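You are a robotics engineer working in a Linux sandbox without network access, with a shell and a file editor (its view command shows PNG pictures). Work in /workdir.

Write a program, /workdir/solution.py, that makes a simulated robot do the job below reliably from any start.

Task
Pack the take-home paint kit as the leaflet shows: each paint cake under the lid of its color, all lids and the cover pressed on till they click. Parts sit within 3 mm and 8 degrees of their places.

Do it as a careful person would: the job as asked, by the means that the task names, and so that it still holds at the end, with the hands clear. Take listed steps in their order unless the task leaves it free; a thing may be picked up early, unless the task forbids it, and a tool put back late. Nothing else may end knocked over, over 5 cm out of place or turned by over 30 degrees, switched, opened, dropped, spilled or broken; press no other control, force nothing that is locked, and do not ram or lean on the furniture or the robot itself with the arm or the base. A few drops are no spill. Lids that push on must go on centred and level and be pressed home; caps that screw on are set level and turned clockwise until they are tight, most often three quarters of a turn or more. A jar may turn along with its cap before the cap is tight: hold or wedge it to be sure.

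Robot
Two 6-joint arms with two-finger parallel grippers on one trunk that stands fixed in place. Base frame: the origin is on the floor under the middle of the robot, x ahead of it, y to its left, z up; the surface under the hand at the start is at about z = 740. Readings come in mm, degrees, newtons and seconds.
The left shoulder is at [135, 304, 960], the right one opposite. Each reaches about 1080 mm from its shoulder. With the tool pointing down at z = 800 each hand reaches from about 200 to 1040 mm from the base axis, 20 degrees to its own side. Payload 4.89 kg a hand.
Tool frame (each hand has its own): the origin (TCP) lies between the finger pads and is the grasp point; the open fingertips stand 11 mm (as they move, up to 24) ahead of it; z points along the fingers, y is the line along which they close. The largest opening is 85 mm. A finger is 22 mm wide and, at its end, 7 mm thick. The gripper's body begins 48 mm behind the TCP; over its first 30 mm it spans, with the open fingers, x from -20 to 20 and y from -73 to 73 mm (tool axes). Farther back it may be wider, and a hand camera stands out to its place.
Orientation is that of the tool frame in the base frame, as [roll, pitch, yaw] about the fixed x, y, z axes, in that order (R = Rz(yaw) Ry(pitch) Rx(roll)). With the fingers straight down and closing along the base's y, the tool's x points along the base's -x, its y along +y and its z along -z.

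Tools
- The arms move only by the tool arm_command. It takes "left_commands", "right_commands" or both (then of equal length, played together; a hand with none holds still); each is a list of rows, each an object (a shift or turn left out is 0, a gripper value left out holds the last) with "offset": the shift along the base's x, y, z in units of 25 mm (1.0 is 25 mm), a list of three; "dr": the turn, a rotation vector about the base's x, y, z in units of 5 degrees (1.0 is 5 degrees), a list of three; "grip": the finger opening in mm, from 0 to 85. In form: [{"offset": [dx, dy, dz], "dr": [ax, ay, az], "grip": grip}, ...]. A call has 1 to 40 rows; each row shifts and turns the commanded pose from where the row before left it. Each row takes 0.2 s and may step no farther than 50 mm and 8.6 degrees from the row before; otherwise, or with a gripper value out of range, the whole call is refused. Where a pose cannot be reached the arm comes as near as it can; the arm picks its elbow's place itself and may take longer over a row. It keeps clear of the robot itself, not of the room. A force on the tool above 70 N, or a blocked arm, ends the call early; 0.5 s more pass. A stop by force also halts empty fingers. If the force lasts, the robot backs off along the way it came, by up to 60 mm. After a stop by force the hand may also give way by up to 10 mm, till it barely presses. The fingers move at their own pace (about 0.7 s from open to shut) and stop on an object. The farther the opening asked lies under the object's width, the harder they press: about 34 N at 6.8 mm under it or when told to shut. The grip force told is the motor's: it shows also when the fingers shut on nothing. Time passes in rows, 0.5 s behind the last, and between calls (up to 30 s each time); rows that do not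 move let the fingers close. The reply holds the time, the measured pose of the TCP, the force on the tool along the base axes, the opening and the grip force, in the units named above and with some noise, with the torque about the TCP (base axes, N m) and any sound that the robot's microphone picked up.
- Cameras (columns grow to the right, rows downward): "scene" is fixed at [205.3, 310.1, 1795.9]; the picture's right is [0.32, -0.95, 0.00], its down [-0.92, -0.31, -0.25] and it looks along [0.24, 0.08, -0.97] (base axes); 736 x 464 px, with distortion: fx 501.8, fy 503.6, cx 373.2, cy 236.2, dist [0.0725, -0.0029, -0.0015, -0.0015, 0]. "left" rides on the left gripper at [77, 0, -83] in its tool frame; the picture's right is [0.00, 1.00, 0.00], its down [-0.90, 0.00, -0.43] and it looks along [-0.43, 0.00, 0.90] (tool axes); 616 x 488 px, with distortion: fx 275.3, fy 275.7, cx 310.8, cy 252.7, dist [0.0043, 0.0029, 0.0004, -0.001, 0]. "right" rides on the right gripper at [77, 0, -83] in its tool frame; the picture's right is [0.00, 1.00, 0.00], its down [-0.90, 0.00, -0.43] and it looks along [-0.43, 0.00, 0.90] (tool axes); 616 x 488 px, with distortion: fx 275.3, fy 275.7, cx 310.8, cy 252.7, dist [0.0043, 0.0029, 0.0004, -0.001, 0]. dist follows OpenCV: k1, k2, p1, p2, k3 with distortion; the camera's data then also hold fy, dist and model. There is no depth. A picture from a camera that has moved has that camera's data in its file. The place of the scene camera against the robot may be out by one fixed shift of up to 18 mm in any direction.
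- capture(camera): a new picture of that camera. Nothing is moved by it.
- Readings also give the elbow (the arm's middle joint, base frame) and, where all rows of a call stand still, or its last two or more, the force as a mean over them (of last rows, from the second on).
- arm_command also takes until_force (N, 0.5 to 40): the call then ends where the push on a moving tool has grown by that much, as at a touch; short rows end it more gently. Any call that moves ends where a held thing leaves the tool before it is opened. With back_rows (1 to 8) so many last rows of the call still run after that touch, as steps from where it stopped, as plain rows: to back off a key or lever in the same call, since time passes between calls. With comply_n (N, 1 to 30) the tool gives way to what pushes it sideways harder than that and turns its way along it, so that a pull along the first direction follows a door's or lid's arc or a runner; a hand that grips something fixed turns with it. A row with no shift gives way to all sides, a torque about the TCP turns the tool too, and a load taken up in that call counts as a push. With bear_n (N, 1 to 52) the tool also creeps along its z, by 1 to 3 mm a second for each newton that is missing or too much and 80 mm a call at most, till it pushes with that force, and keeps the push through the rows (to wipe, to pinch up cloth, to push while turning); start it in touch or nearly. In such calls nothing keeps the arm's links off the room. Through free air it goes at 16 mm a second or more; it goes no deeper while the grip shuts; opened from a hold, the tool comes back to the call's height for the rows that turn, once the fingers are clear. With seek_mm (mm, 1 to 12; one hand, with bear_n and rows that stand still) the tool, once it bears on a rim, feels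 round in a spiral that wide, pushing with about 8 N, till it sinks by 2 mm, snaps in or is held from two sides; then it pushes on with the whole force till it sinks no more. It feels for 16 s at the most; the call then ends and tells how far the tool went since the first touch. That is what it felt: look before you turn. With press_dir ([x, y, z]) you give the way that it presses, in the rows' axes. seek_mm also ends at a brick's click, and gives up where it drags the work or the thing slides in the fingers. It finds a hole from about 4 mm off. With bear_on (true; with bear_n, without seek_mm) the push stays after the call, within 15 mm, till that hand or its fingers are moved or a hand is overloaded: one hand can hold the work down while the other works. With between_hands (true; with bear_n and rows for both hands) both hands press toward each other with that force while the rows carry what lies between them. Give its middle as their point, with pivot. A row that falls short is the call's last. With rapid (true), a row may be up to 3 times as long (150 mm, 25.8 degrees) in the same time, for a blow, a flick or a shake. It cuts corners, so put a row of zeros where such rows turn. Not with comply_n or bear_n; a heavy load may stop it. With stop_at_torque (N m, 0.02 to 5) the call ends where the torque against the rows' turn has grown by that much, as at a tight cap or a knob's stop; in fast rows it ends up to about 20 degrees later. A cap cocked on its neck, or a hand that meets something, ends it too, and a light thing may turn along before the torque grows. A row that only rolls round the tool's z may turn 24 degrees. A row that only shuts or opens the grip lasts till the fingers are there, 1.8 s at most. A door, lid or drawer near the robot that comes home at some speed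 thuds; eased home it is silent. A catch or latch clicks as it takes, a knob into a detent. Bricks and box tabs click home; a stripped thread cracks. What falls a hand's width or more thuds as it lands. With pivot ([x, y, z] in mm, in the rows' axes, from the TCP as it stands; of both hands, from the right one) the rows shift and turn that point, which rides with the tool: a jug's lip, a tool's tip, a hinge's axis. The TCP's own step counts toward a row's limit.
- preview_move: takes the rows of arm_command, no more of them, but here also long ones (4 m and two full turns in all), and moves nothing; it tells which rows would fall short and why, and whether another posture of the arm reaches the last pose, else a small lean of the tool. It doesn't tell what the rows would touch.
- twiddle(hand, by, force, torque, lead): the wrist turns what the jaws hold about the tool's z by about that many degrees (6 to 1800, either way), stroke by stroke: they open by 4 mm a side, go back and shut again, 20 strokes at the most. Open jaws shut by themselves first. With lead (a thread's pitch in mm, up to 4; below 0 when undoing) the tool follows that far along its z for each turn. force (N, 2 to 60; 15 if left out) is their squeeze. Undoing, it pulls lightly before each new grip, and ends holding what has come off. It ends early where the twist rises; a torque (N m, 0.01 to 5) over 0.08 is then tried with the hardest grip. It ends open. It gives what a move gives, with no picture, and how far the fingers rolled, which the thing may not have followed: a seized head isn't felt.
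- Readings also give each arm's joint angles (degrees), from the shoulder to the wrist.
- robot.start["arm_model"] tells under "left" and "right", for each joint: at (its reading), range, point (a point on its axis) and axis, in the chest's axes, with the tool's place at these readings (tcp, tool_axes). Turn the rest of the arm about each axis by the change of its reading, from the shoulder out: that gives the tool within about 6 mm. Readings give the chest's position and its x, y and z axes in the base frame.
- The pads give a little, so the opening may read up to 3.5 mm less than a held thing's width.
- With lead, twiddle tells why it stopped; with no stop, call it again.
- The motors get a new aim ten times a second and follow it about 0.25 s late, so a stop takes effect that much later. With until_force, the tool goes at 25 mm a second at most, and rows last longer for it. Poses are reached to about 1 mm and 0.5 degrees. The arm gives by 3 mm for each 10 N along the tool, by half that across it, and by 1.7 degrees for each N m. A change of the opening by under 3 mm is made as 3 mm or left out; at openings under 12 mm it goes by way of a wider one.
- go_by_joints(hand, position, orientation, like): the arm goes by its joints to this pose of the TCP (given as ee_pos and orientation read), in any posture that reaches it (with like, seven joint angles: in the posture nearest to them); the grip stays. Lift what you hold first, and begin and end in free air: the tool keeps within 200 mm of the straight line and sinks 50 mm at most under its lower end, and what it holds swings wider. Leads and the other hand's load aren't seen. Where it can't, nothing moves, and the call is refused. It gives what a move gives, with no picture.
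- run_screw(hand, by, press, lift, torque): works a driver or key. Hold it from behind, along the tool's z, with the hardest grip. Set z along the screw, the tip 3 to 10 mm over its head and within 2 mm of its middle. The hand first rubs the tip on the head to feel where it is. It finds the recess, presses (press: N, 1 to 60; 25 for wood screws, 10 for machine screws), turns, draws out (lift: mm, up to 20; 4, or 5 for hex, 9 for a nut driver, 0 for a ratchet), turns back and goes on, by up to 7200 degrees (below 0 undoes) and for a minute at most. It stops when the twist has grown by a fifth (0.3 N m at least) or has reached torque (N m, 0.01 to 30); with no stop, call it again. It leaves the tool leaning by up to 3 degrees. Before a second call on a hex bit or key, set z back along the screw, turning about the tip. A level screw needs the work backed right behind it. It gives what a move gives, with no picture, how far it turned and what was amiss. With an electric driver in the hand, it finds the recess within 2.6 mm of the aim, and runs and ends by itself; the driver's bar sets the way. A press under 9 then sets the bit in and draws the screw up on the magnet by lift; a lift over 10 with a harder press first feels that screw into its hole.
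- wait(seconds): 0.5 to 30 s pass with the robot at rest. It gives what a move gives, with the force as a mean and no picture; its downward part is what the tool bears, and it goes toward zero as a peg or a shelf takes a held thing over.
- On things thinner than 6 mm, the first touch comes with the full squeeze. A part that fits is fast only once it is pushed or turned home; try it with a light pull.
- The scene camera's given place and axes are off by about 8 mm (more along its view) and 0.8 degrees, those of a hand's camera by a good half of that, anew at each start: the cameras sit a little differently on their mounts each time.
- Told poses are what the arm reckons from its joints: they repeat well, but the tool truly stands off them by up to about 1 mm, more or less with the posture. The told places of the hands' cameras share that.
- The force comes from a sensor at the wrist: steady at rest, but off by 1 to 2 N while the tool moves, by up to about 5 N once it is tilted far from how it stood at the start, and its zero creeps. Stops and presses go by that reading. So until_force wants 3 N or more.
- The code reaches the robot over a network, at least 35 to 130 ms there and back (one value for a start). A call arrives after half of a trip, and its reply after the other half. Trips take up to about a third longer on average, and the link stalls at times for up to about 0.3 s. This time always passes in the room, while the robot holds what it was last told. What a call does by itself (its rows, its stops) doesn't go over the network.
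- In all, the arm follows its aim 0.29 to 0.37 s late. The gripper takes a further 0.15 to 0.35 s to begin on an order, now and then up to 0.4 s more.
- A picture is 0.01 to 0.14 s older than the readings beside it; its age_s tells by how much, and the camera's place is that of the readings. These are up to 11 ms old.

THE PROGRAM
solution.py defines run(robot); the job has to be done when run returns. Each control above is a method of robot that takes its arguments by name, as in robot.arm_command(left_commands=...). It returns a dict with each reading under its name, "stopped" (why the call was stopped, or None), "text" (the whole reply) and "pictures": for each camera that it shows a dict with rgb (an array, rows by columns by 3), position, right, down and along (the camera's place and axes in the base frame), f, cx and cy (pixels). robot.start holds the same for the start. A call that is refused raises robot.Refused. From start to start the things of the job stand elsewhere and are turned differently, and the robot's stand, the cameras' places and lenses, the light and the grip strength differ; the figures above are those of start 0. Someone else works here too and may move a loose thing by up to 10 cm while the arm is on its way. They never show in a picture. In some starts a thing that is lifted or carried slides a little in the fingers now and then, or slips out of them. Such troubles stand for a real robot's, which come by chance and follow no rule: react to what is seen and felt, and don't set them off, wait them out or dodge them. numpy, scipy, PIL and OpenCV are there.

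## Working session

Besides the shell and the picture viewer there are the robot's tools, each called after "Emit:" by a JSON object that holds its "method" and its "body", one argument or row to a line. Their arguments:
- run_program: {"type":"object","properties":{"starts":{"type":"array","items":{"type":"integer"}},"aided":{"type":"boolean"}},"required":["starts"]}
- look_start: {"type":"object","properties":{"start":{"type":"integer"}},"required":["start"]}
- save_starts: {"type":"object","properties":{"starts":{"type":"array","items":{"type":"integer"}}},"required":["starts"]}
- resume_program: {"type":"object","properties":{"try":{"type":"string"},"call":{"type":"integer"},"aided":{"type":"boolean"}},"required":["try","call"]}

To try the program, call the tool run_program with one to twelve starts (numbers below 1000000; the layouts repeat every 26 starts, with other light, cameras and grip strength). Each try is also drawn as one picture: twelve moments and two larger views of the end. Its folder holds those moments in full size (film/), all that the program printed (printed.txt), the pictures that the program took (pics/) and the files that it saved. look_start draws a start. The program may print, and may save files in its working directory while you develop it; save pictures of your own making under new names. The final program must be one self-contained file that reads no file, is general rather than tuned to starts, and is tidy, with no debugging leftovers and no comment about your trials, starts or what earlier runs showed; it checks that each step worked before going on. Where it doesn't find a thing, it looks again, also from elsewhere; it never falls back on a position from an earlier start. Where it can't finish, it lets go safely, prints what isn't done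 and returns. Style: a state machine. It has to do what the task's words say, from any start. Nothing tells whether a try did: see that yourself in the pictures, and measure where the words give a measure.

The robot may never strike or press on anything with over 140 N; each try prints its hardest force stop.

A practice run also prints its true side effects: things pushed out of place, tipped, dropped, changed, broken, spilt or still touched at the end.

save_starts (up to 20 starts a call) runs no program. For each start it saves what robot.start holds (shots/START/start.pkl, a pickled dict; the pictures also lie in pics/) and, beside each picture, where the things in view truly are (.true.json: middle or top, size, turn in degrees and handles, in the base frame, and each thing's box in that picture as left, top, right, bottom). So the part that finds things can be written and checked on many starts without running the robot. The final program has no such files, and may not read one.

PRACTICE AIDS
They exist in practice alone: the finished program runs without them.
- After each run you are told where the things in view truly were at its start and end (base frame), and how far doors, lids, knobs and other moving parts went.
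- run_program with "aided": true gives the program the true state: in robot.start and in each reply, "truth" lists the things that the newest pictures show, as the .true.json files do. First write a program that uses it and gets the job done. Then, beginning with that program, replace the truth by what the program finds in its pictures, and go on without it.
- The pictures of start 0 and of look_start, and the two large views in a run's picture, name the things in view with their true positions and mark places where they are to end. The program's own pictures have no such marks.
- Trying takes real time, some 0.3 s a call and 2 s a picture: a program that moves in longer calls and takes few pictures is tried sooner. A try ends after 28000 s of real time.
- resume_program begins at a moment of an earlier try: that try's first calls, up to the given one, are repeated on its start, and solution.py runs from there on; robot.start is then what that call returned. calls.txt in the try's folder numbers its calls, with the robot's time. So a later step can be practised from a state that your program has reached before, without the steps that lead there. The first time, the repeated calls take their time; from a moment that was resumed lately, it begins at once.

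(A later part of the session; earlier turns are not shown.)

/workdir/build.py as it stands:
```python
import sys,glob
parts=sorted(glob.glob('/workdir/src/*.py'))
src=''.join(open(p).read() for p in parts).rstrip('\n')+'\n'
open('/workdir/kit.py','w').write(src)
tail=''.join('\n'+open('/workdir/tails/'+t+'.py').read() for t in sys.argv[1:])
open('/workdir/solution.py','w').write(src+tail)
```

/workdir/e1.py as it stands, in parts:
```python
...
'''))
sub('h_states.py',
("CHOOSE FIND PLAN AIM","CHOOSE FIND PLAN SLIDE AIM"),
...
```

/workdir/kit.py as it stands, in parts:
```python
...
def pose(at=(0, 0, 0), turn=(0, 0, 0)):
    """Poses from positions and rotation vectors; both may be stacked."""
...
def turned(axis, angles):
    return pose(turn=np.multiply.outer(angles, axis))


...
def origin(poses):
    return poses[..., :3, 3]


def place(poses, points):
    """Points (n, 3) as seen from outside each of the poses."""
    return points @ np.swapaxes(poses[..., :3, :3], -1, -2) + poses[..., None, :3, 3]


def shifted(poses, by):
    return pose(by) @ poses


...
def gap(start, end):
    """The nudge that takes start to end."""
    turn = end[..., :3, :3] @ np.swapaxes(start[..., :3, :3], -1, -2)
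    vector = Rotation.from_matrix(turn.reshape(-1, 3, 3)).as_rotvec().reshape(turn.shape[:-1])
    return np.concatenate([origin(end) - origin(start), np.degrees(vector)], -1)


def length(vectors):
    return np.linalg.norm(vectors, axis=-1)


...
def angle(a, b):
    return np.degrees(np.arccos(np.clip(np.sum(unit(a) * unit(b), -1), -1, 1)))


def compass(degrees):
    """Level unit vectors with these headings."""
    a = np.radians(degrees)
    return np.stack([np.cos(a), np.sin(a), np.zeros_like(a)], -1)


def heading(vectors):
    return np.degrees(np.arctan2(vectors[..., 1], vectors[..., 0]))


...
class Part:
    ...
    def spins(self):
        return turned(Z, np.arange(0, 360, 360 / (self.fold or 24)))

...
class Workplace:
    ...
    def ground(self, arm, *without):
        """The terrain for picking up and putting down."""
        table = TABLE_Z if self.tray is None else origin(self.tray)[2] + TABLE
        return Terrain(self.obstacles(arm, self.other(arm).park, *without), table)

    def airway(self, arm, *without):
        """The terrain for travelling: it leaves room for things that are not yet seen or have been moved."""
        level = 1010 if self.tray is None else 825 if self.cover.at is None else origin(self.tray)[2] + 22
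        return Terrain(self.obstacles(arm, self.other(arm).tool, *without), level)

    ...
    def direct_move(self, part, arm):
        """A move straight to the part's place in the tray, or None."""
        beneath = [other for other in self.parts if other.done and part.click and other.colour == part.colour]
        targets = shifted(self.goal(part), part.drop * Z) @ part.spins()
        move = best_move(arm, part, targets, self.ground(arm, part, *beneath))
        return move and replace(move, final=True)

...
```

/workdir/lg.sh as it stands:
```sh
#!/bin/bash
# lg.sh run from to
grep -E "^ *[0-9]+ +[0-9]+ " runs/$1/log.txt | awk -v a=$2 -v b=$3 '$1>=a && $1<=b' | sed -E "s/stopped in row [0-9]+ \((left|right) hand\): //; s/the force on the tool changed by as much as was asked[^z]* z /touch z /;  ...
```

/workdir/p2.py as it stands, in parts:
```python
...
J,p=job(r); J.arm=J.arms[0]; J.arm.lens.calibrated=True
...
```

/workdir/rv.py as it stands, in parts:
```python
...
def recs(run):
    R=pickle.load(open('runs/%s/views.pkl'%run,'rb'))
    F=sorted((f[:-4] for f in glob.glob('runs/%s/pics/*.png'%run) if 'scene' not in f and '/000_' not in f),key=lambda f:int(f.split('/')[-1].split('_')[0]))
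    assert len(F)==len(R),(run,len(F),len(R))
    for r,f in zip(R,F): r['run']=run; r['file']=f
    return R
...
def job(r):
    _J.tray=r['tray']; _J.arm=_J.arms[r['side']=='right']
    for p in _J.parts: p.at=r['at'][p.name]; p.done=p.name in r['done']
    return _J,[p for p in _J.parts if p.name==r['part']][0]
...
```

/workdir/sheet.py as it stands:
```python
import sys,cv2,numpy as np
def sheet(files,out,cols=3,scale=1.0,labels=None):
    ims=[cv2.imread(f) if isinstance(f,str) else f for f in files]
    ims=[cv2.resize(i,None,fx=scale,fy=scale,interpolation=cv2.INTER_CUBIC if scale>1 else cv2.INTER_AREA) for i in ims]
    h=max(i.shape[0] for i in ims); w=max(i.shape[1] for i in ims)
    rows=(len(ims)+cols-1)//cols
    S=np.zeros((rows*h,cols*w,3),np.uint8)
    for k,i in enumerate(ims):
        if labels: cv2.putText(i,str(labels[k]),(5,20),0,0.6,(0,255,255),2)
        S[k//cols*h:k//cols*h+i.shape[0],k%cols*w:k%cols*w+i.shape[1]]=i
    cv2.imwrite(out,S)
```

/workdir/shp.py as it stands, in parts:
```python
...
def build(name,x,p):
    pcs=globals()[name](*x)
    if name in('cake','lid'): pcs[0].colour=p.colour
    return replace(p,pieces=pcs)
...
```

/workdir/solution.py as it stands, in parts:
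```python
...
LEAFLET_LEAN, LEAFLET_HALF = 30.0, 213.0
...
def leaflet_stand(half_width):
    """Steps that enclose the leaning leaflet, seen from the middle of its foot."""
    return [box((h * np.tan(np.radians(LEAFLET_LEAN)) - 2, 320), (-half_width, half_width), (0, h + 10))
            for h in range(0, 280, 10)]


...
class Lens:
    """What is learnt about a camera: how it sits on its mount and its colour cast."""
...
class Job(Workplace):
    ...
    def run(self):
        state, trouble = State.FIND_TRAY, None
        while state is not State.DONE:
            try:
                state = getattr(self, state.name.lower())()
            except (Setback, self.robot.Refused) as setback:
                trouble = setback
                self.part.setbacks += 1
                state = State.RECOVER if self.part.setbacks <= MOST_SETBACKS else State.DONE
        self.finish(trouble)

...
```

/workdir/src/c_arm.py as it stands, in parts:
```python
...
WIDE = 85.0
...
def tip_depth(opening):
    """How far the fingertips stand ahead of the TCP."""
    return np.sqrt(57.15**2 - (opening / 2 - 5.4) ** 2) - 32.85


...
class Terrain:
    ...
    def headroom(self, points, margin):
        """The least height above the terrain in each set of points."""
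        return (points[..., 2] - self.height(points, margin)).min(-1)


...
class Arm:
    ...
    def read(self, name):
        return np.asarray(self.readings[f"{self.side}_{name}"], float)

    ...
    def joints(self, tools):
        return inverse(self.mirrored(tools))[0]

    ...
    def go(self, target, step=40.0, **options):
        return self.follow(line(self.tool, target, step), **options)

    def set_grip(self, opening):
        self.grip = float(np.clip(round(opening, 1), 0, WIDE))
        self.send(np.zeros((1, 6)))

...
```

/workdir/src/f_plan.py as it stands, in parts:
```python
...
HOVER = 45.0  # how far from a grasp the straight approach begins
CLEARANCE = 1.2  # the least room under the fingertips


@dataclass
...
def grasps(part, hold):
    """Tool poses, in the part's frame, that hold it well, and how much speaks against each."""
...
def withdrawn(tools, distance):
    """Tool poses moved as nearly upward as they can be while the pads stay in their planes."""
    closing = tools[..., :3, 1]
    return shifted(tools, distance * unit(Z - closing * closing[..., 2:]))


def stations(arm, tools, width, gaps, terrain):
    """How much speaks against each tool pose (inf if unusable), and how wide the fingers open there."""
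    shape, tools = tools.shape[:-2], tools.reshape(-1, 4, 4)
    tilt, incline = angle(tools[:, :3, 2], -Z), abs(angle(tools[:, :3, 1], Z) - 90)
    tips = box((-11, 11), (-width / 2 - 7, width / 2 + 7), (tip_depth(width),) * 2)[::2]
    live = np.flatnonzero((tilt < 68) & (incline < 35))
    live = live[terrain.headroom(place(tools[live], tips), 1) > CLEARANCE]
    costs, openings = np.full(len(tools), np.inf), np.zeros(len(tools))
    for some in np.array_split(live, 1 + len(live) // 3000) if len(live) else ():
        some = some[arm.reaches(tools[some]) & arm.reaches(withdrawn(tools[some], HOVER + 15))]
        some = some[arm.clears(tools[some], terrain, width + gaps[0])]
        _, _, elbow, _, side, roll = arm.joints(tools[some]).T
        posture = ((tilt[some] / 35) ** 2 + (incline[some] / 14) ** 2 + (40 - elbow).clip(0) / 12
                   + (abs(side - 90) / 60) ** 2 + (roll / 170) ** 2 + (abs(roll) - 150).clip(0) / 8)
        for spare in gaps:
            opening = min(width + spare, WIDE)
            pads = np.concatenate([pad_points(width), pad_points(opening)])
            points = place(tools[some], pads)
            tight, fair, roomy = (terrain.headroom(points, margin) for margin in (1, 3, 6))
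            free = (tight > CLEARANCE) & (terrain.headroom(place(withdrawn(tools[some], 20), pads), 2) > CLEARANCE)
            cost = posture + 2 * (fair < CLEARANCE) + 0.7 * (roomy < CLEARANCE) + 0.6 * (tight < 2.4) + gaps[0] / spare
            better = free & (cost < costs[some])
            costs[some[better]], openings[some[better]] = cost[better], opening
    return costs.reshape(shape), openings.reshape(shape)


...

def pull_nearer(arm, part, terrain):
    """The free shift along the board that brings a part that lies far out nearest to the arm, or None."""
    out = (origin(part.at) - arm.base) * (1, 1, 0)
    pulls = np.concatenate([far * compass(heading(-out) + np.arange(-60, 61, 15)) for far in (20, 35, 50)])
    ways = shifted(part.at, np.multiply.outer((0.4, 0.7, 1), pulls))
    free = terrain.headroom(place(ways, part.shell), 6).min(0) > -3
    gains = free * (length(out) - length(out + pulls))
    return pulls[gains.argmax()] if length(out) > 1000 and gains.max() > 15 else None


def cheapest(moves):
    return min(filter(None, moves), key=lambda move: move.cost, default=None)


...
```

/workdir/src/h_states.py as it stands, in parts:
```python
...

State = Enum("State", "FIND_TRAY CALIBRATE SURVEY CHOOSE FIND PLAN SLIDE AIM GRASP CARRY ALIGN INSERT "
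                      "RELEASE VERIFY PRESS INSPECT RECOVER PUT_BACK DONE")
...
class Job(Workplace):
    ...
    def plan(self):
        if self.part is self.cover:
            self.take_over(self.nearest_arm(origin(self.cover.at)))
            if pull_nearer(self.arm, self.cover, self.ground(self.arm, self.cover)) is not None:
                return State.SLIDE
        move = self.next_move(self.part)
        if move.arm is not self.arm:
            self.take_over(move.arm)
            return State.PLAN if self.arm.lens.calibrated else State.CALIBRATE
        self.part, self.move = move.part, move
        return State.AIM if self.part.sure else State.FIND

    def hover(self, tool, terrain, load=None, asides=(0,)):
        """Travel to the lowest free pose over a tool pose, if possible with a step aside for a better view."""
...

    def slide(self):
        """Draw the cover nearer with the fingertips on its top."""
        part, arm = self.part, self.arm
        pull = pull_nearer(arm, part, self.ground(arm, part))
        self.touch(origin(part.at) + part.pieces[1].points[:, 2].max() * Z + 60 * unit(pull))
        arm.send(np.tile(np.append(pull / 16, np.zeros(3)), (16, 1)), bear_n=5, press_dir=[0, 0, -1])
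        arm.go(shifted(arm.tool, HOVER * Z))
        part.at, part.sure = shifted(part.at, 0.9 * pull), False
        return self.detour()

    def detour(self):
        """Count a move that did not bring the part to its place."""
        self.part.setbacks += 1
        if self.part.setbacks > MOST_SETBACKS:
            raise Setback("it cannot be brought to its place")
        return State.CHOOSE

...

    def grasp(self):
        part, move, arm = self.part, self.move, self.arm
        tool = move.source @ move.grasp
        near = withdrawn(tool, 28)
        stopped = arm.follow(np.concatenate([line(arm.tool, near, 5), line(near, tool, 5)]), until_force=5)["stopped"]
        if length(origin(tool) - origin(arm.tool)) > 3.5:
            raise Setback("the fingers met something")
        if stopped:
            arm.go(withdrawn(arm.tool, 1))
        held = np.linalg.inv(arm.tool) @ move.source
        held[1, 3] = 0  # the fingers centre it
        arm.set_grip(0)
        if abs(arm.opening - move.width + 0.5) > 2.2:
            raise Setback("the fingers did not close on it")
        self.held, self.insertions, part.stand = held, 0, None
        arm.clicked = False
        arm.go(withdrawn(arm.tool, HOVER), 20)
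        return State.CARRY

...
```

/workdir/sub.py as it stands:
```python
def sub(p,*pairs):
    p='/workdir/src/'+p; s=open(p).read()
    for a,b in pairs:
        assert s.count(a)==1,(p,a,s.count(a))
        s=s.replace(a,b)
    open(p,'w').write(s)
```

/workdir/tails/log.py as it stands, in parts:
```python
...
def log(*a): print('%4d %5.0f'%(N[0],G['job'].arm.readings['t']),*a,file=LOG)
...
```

```bash
cd /workdir && grep -h -m1 "locate cover" runs/015_start{3,9,18}/log.txt; python - <<'EOF'
from rv import *
for run in ('015_start3','015_start9','015_start18'):
    r=[r for r in recs(run) if r['at']['cover'] is not None][0]; a=r['at']['cover']; o=origin(a)[:2]-(60,420)
    print(run,origin(a),length(o),(heading(a[:3,0])-np.degrees(np.arctan2(o[1],o[0]))+90)%180-90,(np.linalg.inv(r['tray'])@a)[:2,3])
EOF
for s in 1 6 10 4; do grep -B6 -A8 '!!\|stuck\|-> CARRY rest' runs/017_start$s/log.txt | sed -E "s/stopped in row [0-9]+ \((left|right) hand\): //; s/the force on the tool changed by as much as was asked[^z]* z /touch z /; s/; the commanded pose[^z]* z / z /; s/'until_force'/uf/; s/ +/ /g; s/\[ /[/g; s/ \]/]/g; s/ t: .*//" | cut -c1-150; echo; done
```

```text
  53    88      locate cover 0.85 [1108.6  318.   809.2] tilt 0
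  53    95      locate cover 0.90 [1123.4  281.6  808.3] tilt 0
  53    91      locate cover 0.89 [1091.5  156.4  808.7] tilt 0
015_start3 [1108.6  318.   809.2] 1053.5000360303043 59.89889024203086 [  4.2 363.7]
015_start9 [1123.4  281.6  808.3] 1072.3845059597297 -66.66759072621727 [ 40.2 348.7]
015_start18 [1091.5  156.4  808.7] 1064.6258892909245 -47.69199771644614 [ 57.3 337. ]
 141 234 {uf: 4} touch z 813.2 F [-0.2, 0.2, 1.1] 
 142 236 {'bear_n': 21.0} None snap z 811.3 F [-3.6, -1.0, 17.7] 
 143 238 press purple lid -> CHOOSE 
 143 238 plan blue lid -> AIM l 5.4 w37 tilt 0/0 inc 0 open 17/9 el 137/130
 145 241 aim 0.81 [1.2 1. 0. -0. -0. 0.]
 145 241 aim blue lid -> GRASP at [391.7 170.2 755.6] tilt 0 TRUE d=[-7.3 -6.8 -1.4] tilt 0
 147 245 !! grasp blue lid Setback('the fingers did not close on it')
 149 248 recover blue lid -> FIND 
 155 258 locate blue lid 0.85 [439.5 213.5 756.6] tilt 0
 161 271 locate blue lid 0.83 [439.8 213.7 757.] tilt 0
 161 271 find blue lid -> PLAN at [439.8 213.7 757.] tilt 0 TRUE d=[-0.2 -0.3 -0.] tilt 0
 161 271 plan blue lid -> AIM l 4.8 w37 tilt 0/0 inc 0 open 17/9 el 135/130
 163 275 aim 0.78 [-0.7 0.1 -0. 0. 0. 0.4]
 163 275 aim blue lid -> GRASP at [439.1 213.9 756.9] tilt 0 TRUE d=[-0.9 -0.1 -0.1] tilt 0
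 166 281 grasp blue lid -> CARRY opening 37.0

 53 98 locate stick 0.84 [969.5 442.3 762.4] tilt 90
 53 98 locate brush 0.87 [746.3 252.5 759.2] tilt 90
 53 98 locate cover 0.83 [1028.9 286.6 808.8] tilt 0
 53 98 survey yellow cake -> CHOOSE 
 53 98 plan yellow cake -> AIM l 4.0 w32 tilt 0/0 inc 0 open 17/9 el 50/46
 55 110 aim 0.00 [0. 0. 0. 0. 0. 0.]
 55 110 !! aim yellow cake Setback('it is not where it was')
 56 111 recover yellow cake -> FIND 
 62 122 locate yellow cake 0.79 [739.8 -120.1 766.] tilt 0
 68 136 locate yellow cake 0.84 [739.9 -119.7 766.] tilt 0
 68 136 find yellow cake -> PLAN at [739.9 -119.7 766.] tilt 0 TRUE d=[-0.1 0.3 0.] tilt 0
 68 136 plan yellow cake -> AIM l 4.0 w32 tilt 0/0 inc 0 open 17/9 el 42/46
 70 139 aim 0.72 [-0.2 0.4 0. -0. 0. 0.1]
 70 139 aim yellow cake -> GRASP at [739.7 -119.3 766.] tilt 0 TRUE d=[-0.3 0.7 0.] tilt 0
 73 145 grasp yellow cake -> CARRY opening 31.9

 295 500 {'bear_n': 10, 'seek_mm': 3} None z 796.0 F [2.0, 1.6, 6.3] 
 295 518 insert stamp -> RELEASE rest [0.4 -1.4 -0.2 0.1 -0.2 -2.8]
 298 521 fit stamp 0.80* 0.81 0.82 [0.4 -0.9 -0.3 -0. 0.7 -1.8]
 298 521 verify stamp -> CHOOSE at [732. -47.4 772.1] tilt 0 TRUE d=[-1. 1.6 -0.9] tilt 0
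 298 521 plan dauber -> AIM l 3.9 w14 tilt 7/7 inc 0 open 17/9 el 48/52
 300 524 aim 0.00 [0. 0. 0. 0. 0. 0.]
 300 524 !! aim dauber Setback('it is not where it was')
 301 526 recover dauber -> FIND 
 308 541 locate dauber 0.70 [691.5 -140.6 771.4] tilt 0
 314 554 locate dauber 0.72 [691.5 -140.2 771.4] tilt 0
 314 554 find dauber -> PLAN at [691.5 -140.2 771.4] tilt 0 TRUE d=[-0.5 -0.2 0.4] tilt 0
 314 554 plan dauber -> AIM r 3.7 w14 tilt 0/0 inc 0 open 17/9 el 89/68
 316 558 aim 0.69 [0. -0.1 -0. -0. 0. -0.3]
 316 558 aim dauber -> GRASP at [691.5 -140.3 771.4] tilt 0 TRUE d=[-0.5 -0.3 0.4] tilt 0
 319 564 grasp dauber -> CARRY opening 14.3

 267 502 aim stamp -> GRASP at [904.8 -376.6 753.7] tilt 90 TRUE d=[-1.2 -1.6 -0.3] tilt 90
 270 509 grasp stamp -> CARRY opening 28.2
 272 514 fit stamp 0.54* 0.56 0.55 [-0.1 0.3 0.4 0.1 -0.7 -0.]
 272 514 tray 90 [0.7 -0.1 -0.7 -0.1 0.2 0.2]
 275 517 {uf: 5} touch z 813.2 F [-0.8, 0.1, 1.3] 
 276 519 {'bear_n': 10, 'seek_mm': 3} it sank and bears again, or is held from two sides z 813.1 F [0.4, -0.9, 2.0] 
 277 527 insert stamp -> CARRY rest [0.7 2.1 57.9 -0.6 -0.2 1.8]
 279 528 fit stamp 0.54* 0.57 0.59 [-0.3 -0.1 0.4 0.1 -0.5 -0.4]
 279 528 tray 87 [1.8 1.2 -0.5 -0. 0. 0.1]
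 282 531 {uf: 5} touch z 813.5 F [-0.1, -0.1, 1.5] 
 283 532 {'bear_n': 10, 'seek_mm': 3} it sank and bears again, or is held from two sides z 799.9 F [-1.1, -0.2, 1.1] 
 283 538 insert stamp -> RELEASE rest [1. 0.6 -0. 0.1 -0.2 -0.4]
 286 541 fit stamp 0.53* 0.54 0.56 [0.5 0.4 0.2 -0.5 1.9 -0.6]
 286 541 verify stamp -> CHOOSE at [853.3 34.2 772.5] tilt 0 TRUE d=[-0.7 -0.8 -0.5] tilt 0
 286 541 plan dauber -> AIM r 4.6 w14 tilt 22/22 inc 0 open 17/9 el 87/43
```

```bash
cd /workdir && python - <<'EOF'
from sub import sub
s=open('src/f_plan.py').read()
a=s.index("def pull_nearer("); b=s.index("def cheapest(")
s=s[:a]+'''def best_drag(arm, part, terrain):
    """How to pinch a far part's handle and draw it nearer: (tool pose, where the part goes), or None.

    The fingers may come down askew to the handle; they turn it as they close.
    """
    out = (origin(part.at) - arm.base) * (1, 1, 0)
    pulls = np.concatenate([far * compass(heading(-out) + np.arange(-60, 61, 15)) for far in (20, 35, 50)])
    hold, shares, drags = part.holds[0], np.linspace(0, 1, 4), []
    for twist in range(-60, 61, 10) if length(out) > FAR else ():
        turns = part.at @ turned(Z, shares * twist)
        ways = shifted(turns[:, None, None], np.multiply.outer(shares, pulls))
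        free = terrain.headroom(place(ways, part.shell), 6).min((0, 1)) > -3
        gains = free * (length(out) - length(out + pulls))
        tools, costs = grasps(part, hold)
        tools = (turns[-1] @ part.spins())[:, None] @ tools
        costs = costs + stations(arm, tools, hold.width, (WIDE,), terrain)[0]
        if gains.max() > 10 and np.isfinite(costs).any():
            drags.append((costs.min() + abs(twist) / 10 - gains.max() / 10,
                          tools.reshape(-1, 4, 4)[costs.argmin()], shifted(turns[-1], pulls[gains.argmax()])))
    return min(drags, key=lambda drag: drag[0])[1:] if drags else None


'''+s[b:]
s=s.replace("""CLEARANCE = 1.2  # the least room under the fingertips
""","""CLEARANCE = 1.2  # the least room under the fingertips
FAR = 1035.0  # beyond this distance from its base an arm cannot turn its hand freely
""")
open('src/f_plan.py','w').write(s)
s=open('src/h_states.py').read()
a=s.index("    def slide(self)"); b=s.index("    def detour(self)")
s=s[:a]+'''    def drag(self):
        """Draw the cover nearer by its handle."""
        part, arm = self.part, self.arm
        tool, target = best_drag(arm, part, self.ground(arm, part))
        arm.grip = WIDE
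        self.hover(tool, self.airway(arm))
        self.close_on(tool)
        if arm.opening > 5:
            arm.go(shifted(arm.tool, origin(target) - origin(part.at) + 1.5 * Z), 5, until_force=12)
            part.at = target
        arm.set_grip(arm.opening + 20)
        arm.go(withdrawn(arm.tool, HOVER), 15)
        part.sure = False
        return self.detour()

'''+s[b:]
open('src/h_states.py','w').write(s)
sub('h_states.py',("PLAN SLIDE AIM","PLAN DRAG AIM"),
("""            if pull_nearer(self.arm, self.cover, self.ground(self.arm, self.cover)) is not None:
                return State.SLIDE""","""            if best_drag(self.arm, self.cover, self.ground(self.arm, self.cover)):
                return State.DRAG"""),
("""    def grasp(self):
        part, move, arm = self.part, self.move, self.arm
        tool = move.source @ move.grasp
        near = withdrawn(tool, 28)
""","""    def close_on(self, tool):
        \"\"\"Go gently down to a tool pose and shut the fingers there; returns where the tool stood.\"\"\"
        arm, near = self.arm, withdrawn(tool, 28)
"""),
("""        held = np.linalg.inv(arm.tool) @ move.source
        held[1, 3] = 0  # the fingers centre it
        arm.set_grip(0)
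""","""        tool = arm.tool
        arm.set_grip(0)
        return tool

    def grasp(self):
        part, move, arm = self.part, self.move, self.arm
        held = np.linalg.inv(self.close_on(move.source @ move.grasp)) @ move.source
        held[1, 3] = 0  # the fingers centre it
"""))
s=open('tails/log.py').read().replace("'slide'","'drag'"); open('tails/log.py','w').write(s)
EOF
python build.py log; cat > d5.py <<'EOF'
from rv import *
import time
for run in ('015_start3','015_start9','015_start18'):
    R=recs(run); a=[r for r in R if r['at']['cover'] is not None][0]['at']['cover']
    r=[r for r in R if len(r['done'])>=15][0]; J,p=job(r); p=J.cover; p.at=a; arm=J.arms[0]
    J.leaflet=[r['leaflet']]
    for k in range(3):
        t=time.time(); d=best_drag(arm,p,J.ground(arm,p))
        if not d: break
        print(run,'gap',gap(p.at,d[1]),'tilt',angle(d[0][:3,2],-Z).round(),arm.joints(d[0]),origin(np.linalg.inv(d[1])@shifted(d[0],origin(d[1])-origin(p.at))),round(time.time()-t,1)); p.at=d[1]
    m=J.direct_move(p,arm); print('   then',length((origin(p.at)-arm.base)[:2]),m.cost,m.width)
EOF
python d5.py
```

```text
015_start3 gap [-45.5 -20.7   0.   -0.    0.  -20. ] tilt 45.0 [  5.7  85.9  11.9 135.3 117.   30.7] [-40.2   0.   17.4] 0.5
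   then 1010.5080635535995 7.571385397156469 14
015_start9 gap [-46.2 -19.2   0.    0.   -0.   40. ] tilt 45.0 [ -7.4  80.   24.3 141.1  62.1 -32. ] [40.2  0.  17.4] 0.2
   then 1029.3868593215566 7.153958735612947 14
015_start18 gap [-50.   -0.6   0.   -0.    0.   20. ] tilt 45.0 [ -0.3  80.7  22.7 139.9  61.5 -32.8] [30.3  0.  17.4] 0.2
   then 1016.4119833848306 6.670859776576238 14
```

```bash
cd /workdir && cat build.py && python - <<'EOF'
from sub import sub
sub('f_plan.py',("(40 - elbow).clip(0) / 12\n","(40 - elbow).clip(0) / 12 + (20 - elbow).clip(0) / 4\n"))
EOF
cat > mkres.py <<'EOF'
# mkres.py RUN N [STATE]: solution.py that restores the job as it was at call N of RUN
import sys,os,base64,pickle
os.system('python build.py log')
from rv import *
run,n=sys.argv[1],int(sys.argv[2]); state=(sys.argv[3:]+['CHOOSE'])[0]
R=[r for r in recs(run) if r['n']<=n]; r=R[-1]
lens={x['side']:([a.tolist() for a in x['lens']],x['tray'].tolist()) for x in R if x['lens'][0].any()}
P0=leaflet_stand(LEAFLET_HALF)[0]; A=np.linalg.lstsq(np.c_[P0,np.ones(8)],r['leaflet'],rcond=None)[0].T
D=dict(lens=lens,side=r['side'],tray=r['tray'].tolist(),foot=np.vstack([A,[0,0,0,1]]).tolist(),at={k:None if v is None else v.tolist() for k,v in r['at'].items()},done=r['done'],part=r['part'])
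s=open('solution.py').read()
s=s.replace("state, trouble = State.FIND_TRAY, None","state, trouble = restore(self), None")
s+='''
D=%r
def restore(j):
    for a in j.arms:
        if a.side in D['lens']:
            (m,g),t=D['lens'][a.side]; a.lens=Lens(np.array(m),np.array(g),True); a.tray=np.array(t)
        a.grip=round(a.opening,1) if a.opening<85 else 85.
    j.arm=j.arms[D['side']=='right']; j.tray=np.array(D['tray'])
    j.home=min(j.arms,key=lambda arm: length(origin(j.tray)-arm.base))
    j.leaflet=[place(np.array(D['foot']),p) for p in leaflet_stand(LEAFLET_HALF)]
    for p in j.parts:
        p.at=None if D['at'][p.name] is None else np.array(D['at'][p.name]); p.done=p.name in D['done']
        if p.name==D['part']: j.part=p
    j.inspected=len(D['done'])>=17 and %r
    N[0]=%d
    return State.%s
'''%(D,D['part']=='cover',n,state)
open('solution.py','w').write(s); print(r['n'],r['state'],r['part'],len(r['done']))
EOF
python mkres.py 015_start9 388 FIND
```

```text
import sys,glob
parts=sorted(glob.glob('/workdir/src/*.py'))
src=''.join(open(p).read() for p in parts).rstrip('\n')+'\n'
open('/workdir/kit.py','w').write(src)
tail=''.join('\n'+open('/workdir/tails/'+t+'.py').read() for t in sys.argv[1:])
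open('/workdir/solution.py','w').write(src+tail)
388 inspect cover 17
```

Emit:
{"method": "resume_program", "body": {
  "try": "015_start9",
  "call": 388,
  "aided": true
}}

```text
start 9: the program ran to its end; ended at 784 s after 67 calls; force stops 0; side effects: none; picture: runs/018_start9/film.png
truly, at the start (base frame, mm): paint cake middle [687.0, 172.0, 759.0], turned -82.0 degrees; paint cake middle [449.0, -43.0, 756.0], turned 39.0 degrees; paint cake middle [542.0, -144.0, 766.0], turned 121.0 degrees; paint cake middle [549.0, 56.0, 756.0], turned 49.0 degrees; paint cake middle [726.0, -29.0, 766.0], turned 129.0 degrees; paint cake middle [592.0, -193.0, 766.0], turned -158.0 degrees; paint dauber middle [772.0, -160.0, 771.0], turned -17.0 degrees; flower stamp middle [806.0, -100.0, 768.0], turned -127.0 degrees; wooden house middle [880.0, 286.0, 772.0], turned -135.0 degrees; kit brush middle [760.0, 152.0, 765.0], turned -135.0 degrees; paste stick middle [916.0, 377.0, 762.0], turned 64.0 degrees; paint lid middle [694.0, -209.0, 757.0], turned 154.0 degrees; paint lid middle [614.0, -41.0, 757.0], turned 133.0 degrees; paint lid middle [848.0, 221.0, 757.0], turned -136.0 degrees; paint lid middle [747.0, 216.0, 755.0], turned 6.0 degrees; paint lid middle [678.0, -142.0, 757.0], turned -122.0 degrees
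truly, at the end (base frame, mm): paint cake middle [942.0, 91.0, 771.0], turned 146.0 degrees; paint cake middle [908.0, 56.0, 771.0], turned 123.0 degrees; paint cake middle [873.0, 22.0, 771.0], turned 148.0 degrees; paint cake middle [907.0, 126.0, 771.0], turned -100.0 degrees; paint cake middle [872.0, 91.0, 771.0], turned 148.0 degrees; paint cake middle [837.0, 57.0, 771.0], turned -127.0 degrees; paint dauber middle [838.0, -13.0, 776.0], turned 4.0 degrees; flower stamp middle [803.0, 23.0, 773.0], turned -45.0 degrees; wooden house middle [794.0, -21.0, 777.0], turned 135.0 degrees; kit brush middle [843.0, 129.0, 764.0], turned -135.0 degrees; paste stick middle [764.0, 51.0, 768.0], turned -135.0 degrees; paint lid middle [942.0, 91.0, 783.0], turned -175.0 degrees; paint lid middle [908.0, 56.0, 783.0], turned 156.0 degrees; paint lid middle [873.0, 22.0, 783.0], turned -87.0 degrees; paint lid middle [907.0, 126.0, 783.0], turned -121.0 degrees; paint lid middle [872.0, 91.0, 783.0], turned -74.0 degrees
The paint kit is packed.
t 784 real 122
```

```bash
cd /workdir && ./lg.sh 018_start9 380 470
```

```text
 394 669 locate cover 0.88 [1124. 281.7 808.3] tilt 0
 394 669 find cover -> PLAN at [1124. 281.7 808.3] tilt 0 
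 399 680 drag cover -> CHOOSE 
 405 690 locate cover 0.88 [1122.7 261.6 808.3] tilt 0
 411 702 locate cover 0.86 [1122.9 261.3 808.3] tilt 0
 411 702 find cover -> PLAN at [1122.9 261.3 808.3] tilt 0 
 417 715 drag cover -> CHOOSE 
 423 726 locate cover 0.87 [1081.2 244.3 807.5] tilt 0
 423 726 find cover -> PLAN at [1081.2 244.3 807.5] tilt 0 
 429 740 drag cover -> CHOOSE 
 435 750 locate cover 0.89 [1031.7 239.7 808.3] tilt 0
 435 750 find cover -> PLAN at [1031.7 239.7 808.3] tilt 0 
 435 750 plan cover -> AIM l 5.7 w14 tilt 29/29 inc 0 open 17/9 el 34/56
 437 753 aim 0.83 [-0.3 0.1 -0. 0. -0. 0.1]
 437 753 aim cover -> GRASP at [1031.4 239.7 808.3] tilt 0 
 440 759 grasp cover -> CARRY opening 14.1
 442 763 fit cover 0.66 0.73* 0.73 [0.1 0.3 2.2 -0. -0.6 0.1]
 442 763 tray 69 [-0.3 0.5 0. 0. -0. -0.1]
 445 766 {uf: 5} touch z 835.2 F [-1.5, -1.1, -0.4] 
 445 769 insert cover -> RELEASE rest [-0.6 -0.1 1. -0.1 -0.3 0.1]
 448 772 fit cover 0.82* 0.83 0.82 [0.1 0.1 0.1 0.6 -0.6 0.]
 448 772 verify cover -> PRESS at [847.9 64.3 814.4] tilt 0 
 451 774 {uf: 4} touch z 849.9 F [-0.3, -0.2, 0.6] 
 452 776 {'bear_n': 35.0} None snap z 848.5 F [-6.6, 1.1, 27.7] 
 453 778 press cover -> CHOOSE 
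```

View /workdir/runs/018_start9/film.png

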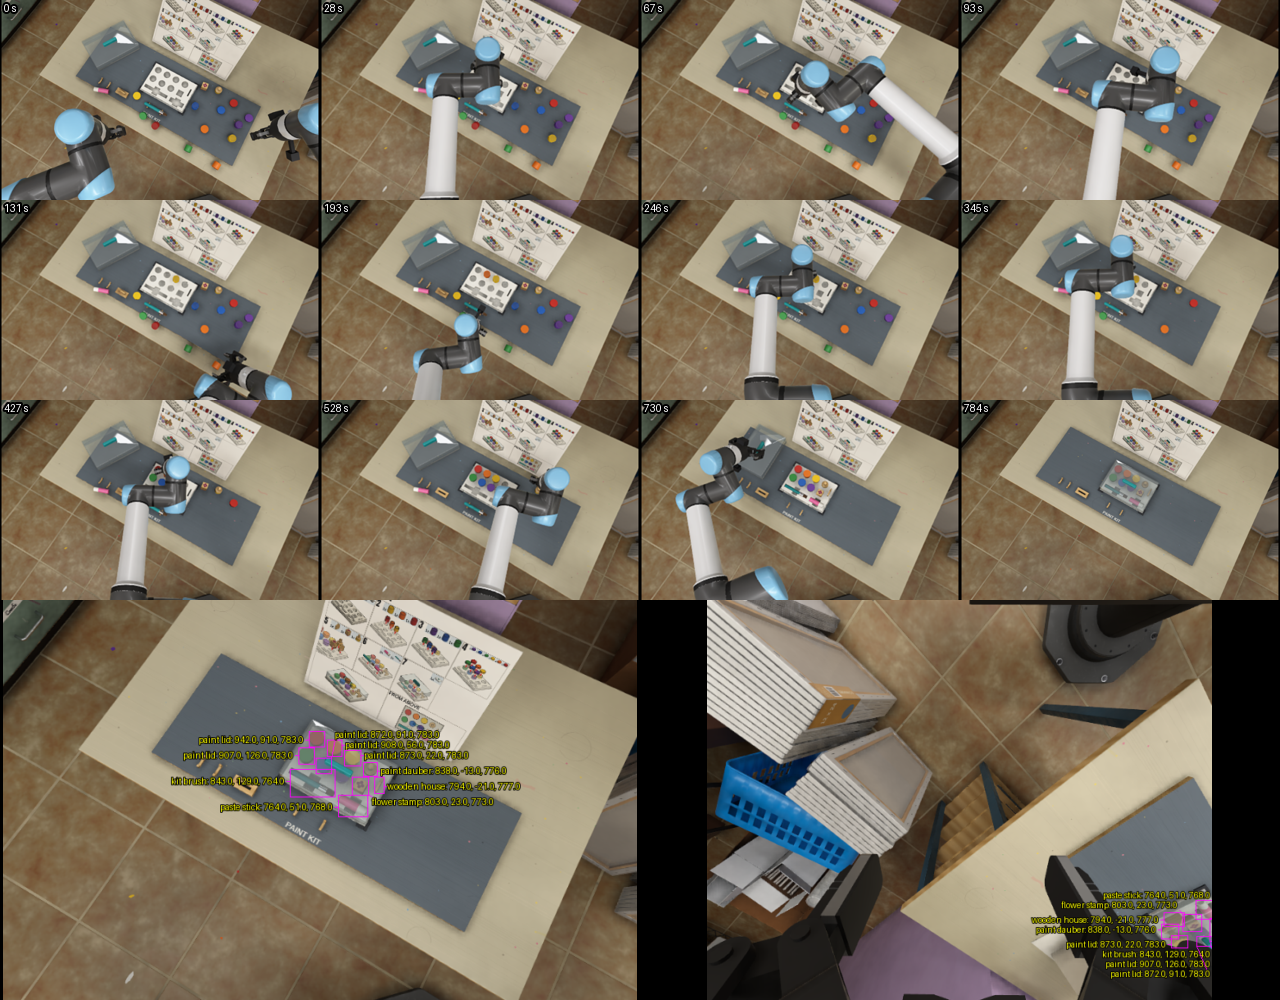

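```bash
cd /workdir && python - <<'EOF'
from sub import sub
sub('f_plan.py',("for far in (20, 35, 50)])","for far in (25, 45, 65)])"),
("""        tools, costs = grasps(part, hold)
        tools = (turns[-1] @ part.spins())[:, None] @ tools
        costs = costs + stations(arm, tools, hold.width, (WIDE,), terrain)[0]
""","""        tools = (turns[-1] @ part.spins())[:, None] @ pinches
        costs = demerits + off_middle * abs(twist) / 120 + stations(arm, tools, hold.width, (WIDE,), terrain)[0]
"""),
("""    hold, shares, drags = part.holds[0], np.linspace(0, 1, 4), []
""","""    hold, shares, drags = part.holds[0], np.linspace(0, 1, 4), []
    pinches, demerits = grasps(part, hold)
    off_middle = abs(origin(pinches @ pose((tip_depth(hold.width) - 5) * Z))[:, 0])
"""))
EOF
python build.py log; python d5.py
```

```text
015_start3 gap [-50.2 -41.3   0.   -0.    0.  -30. ] tilt 52.0 [  3.6  84.4  20.8 154.2 111.9  17.9] [-18.7   0.   17.9] 0.6
   then 1008.5858978720668 6.6259809141987684 14
015_start9 gap [-51.5 -39.6   0.    0.   -0.   50. ] tilt 52.0 [ -5.3  83.2  23.  154.8  67.1 -18.9] [16.3  0.  21.1] 0.2
   then 1027.4511094529205 6.565856043458035 14
015_start18 gap [-62.6 -17.5   0.   -0.    0.   30. ] tilt 45.0 [  2.   82.1  20.4 143.4  69.3 -22.2] [14.7  0.  18.9] 0.3
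   then 1008.8578619476888 5.827772122123145 14
```

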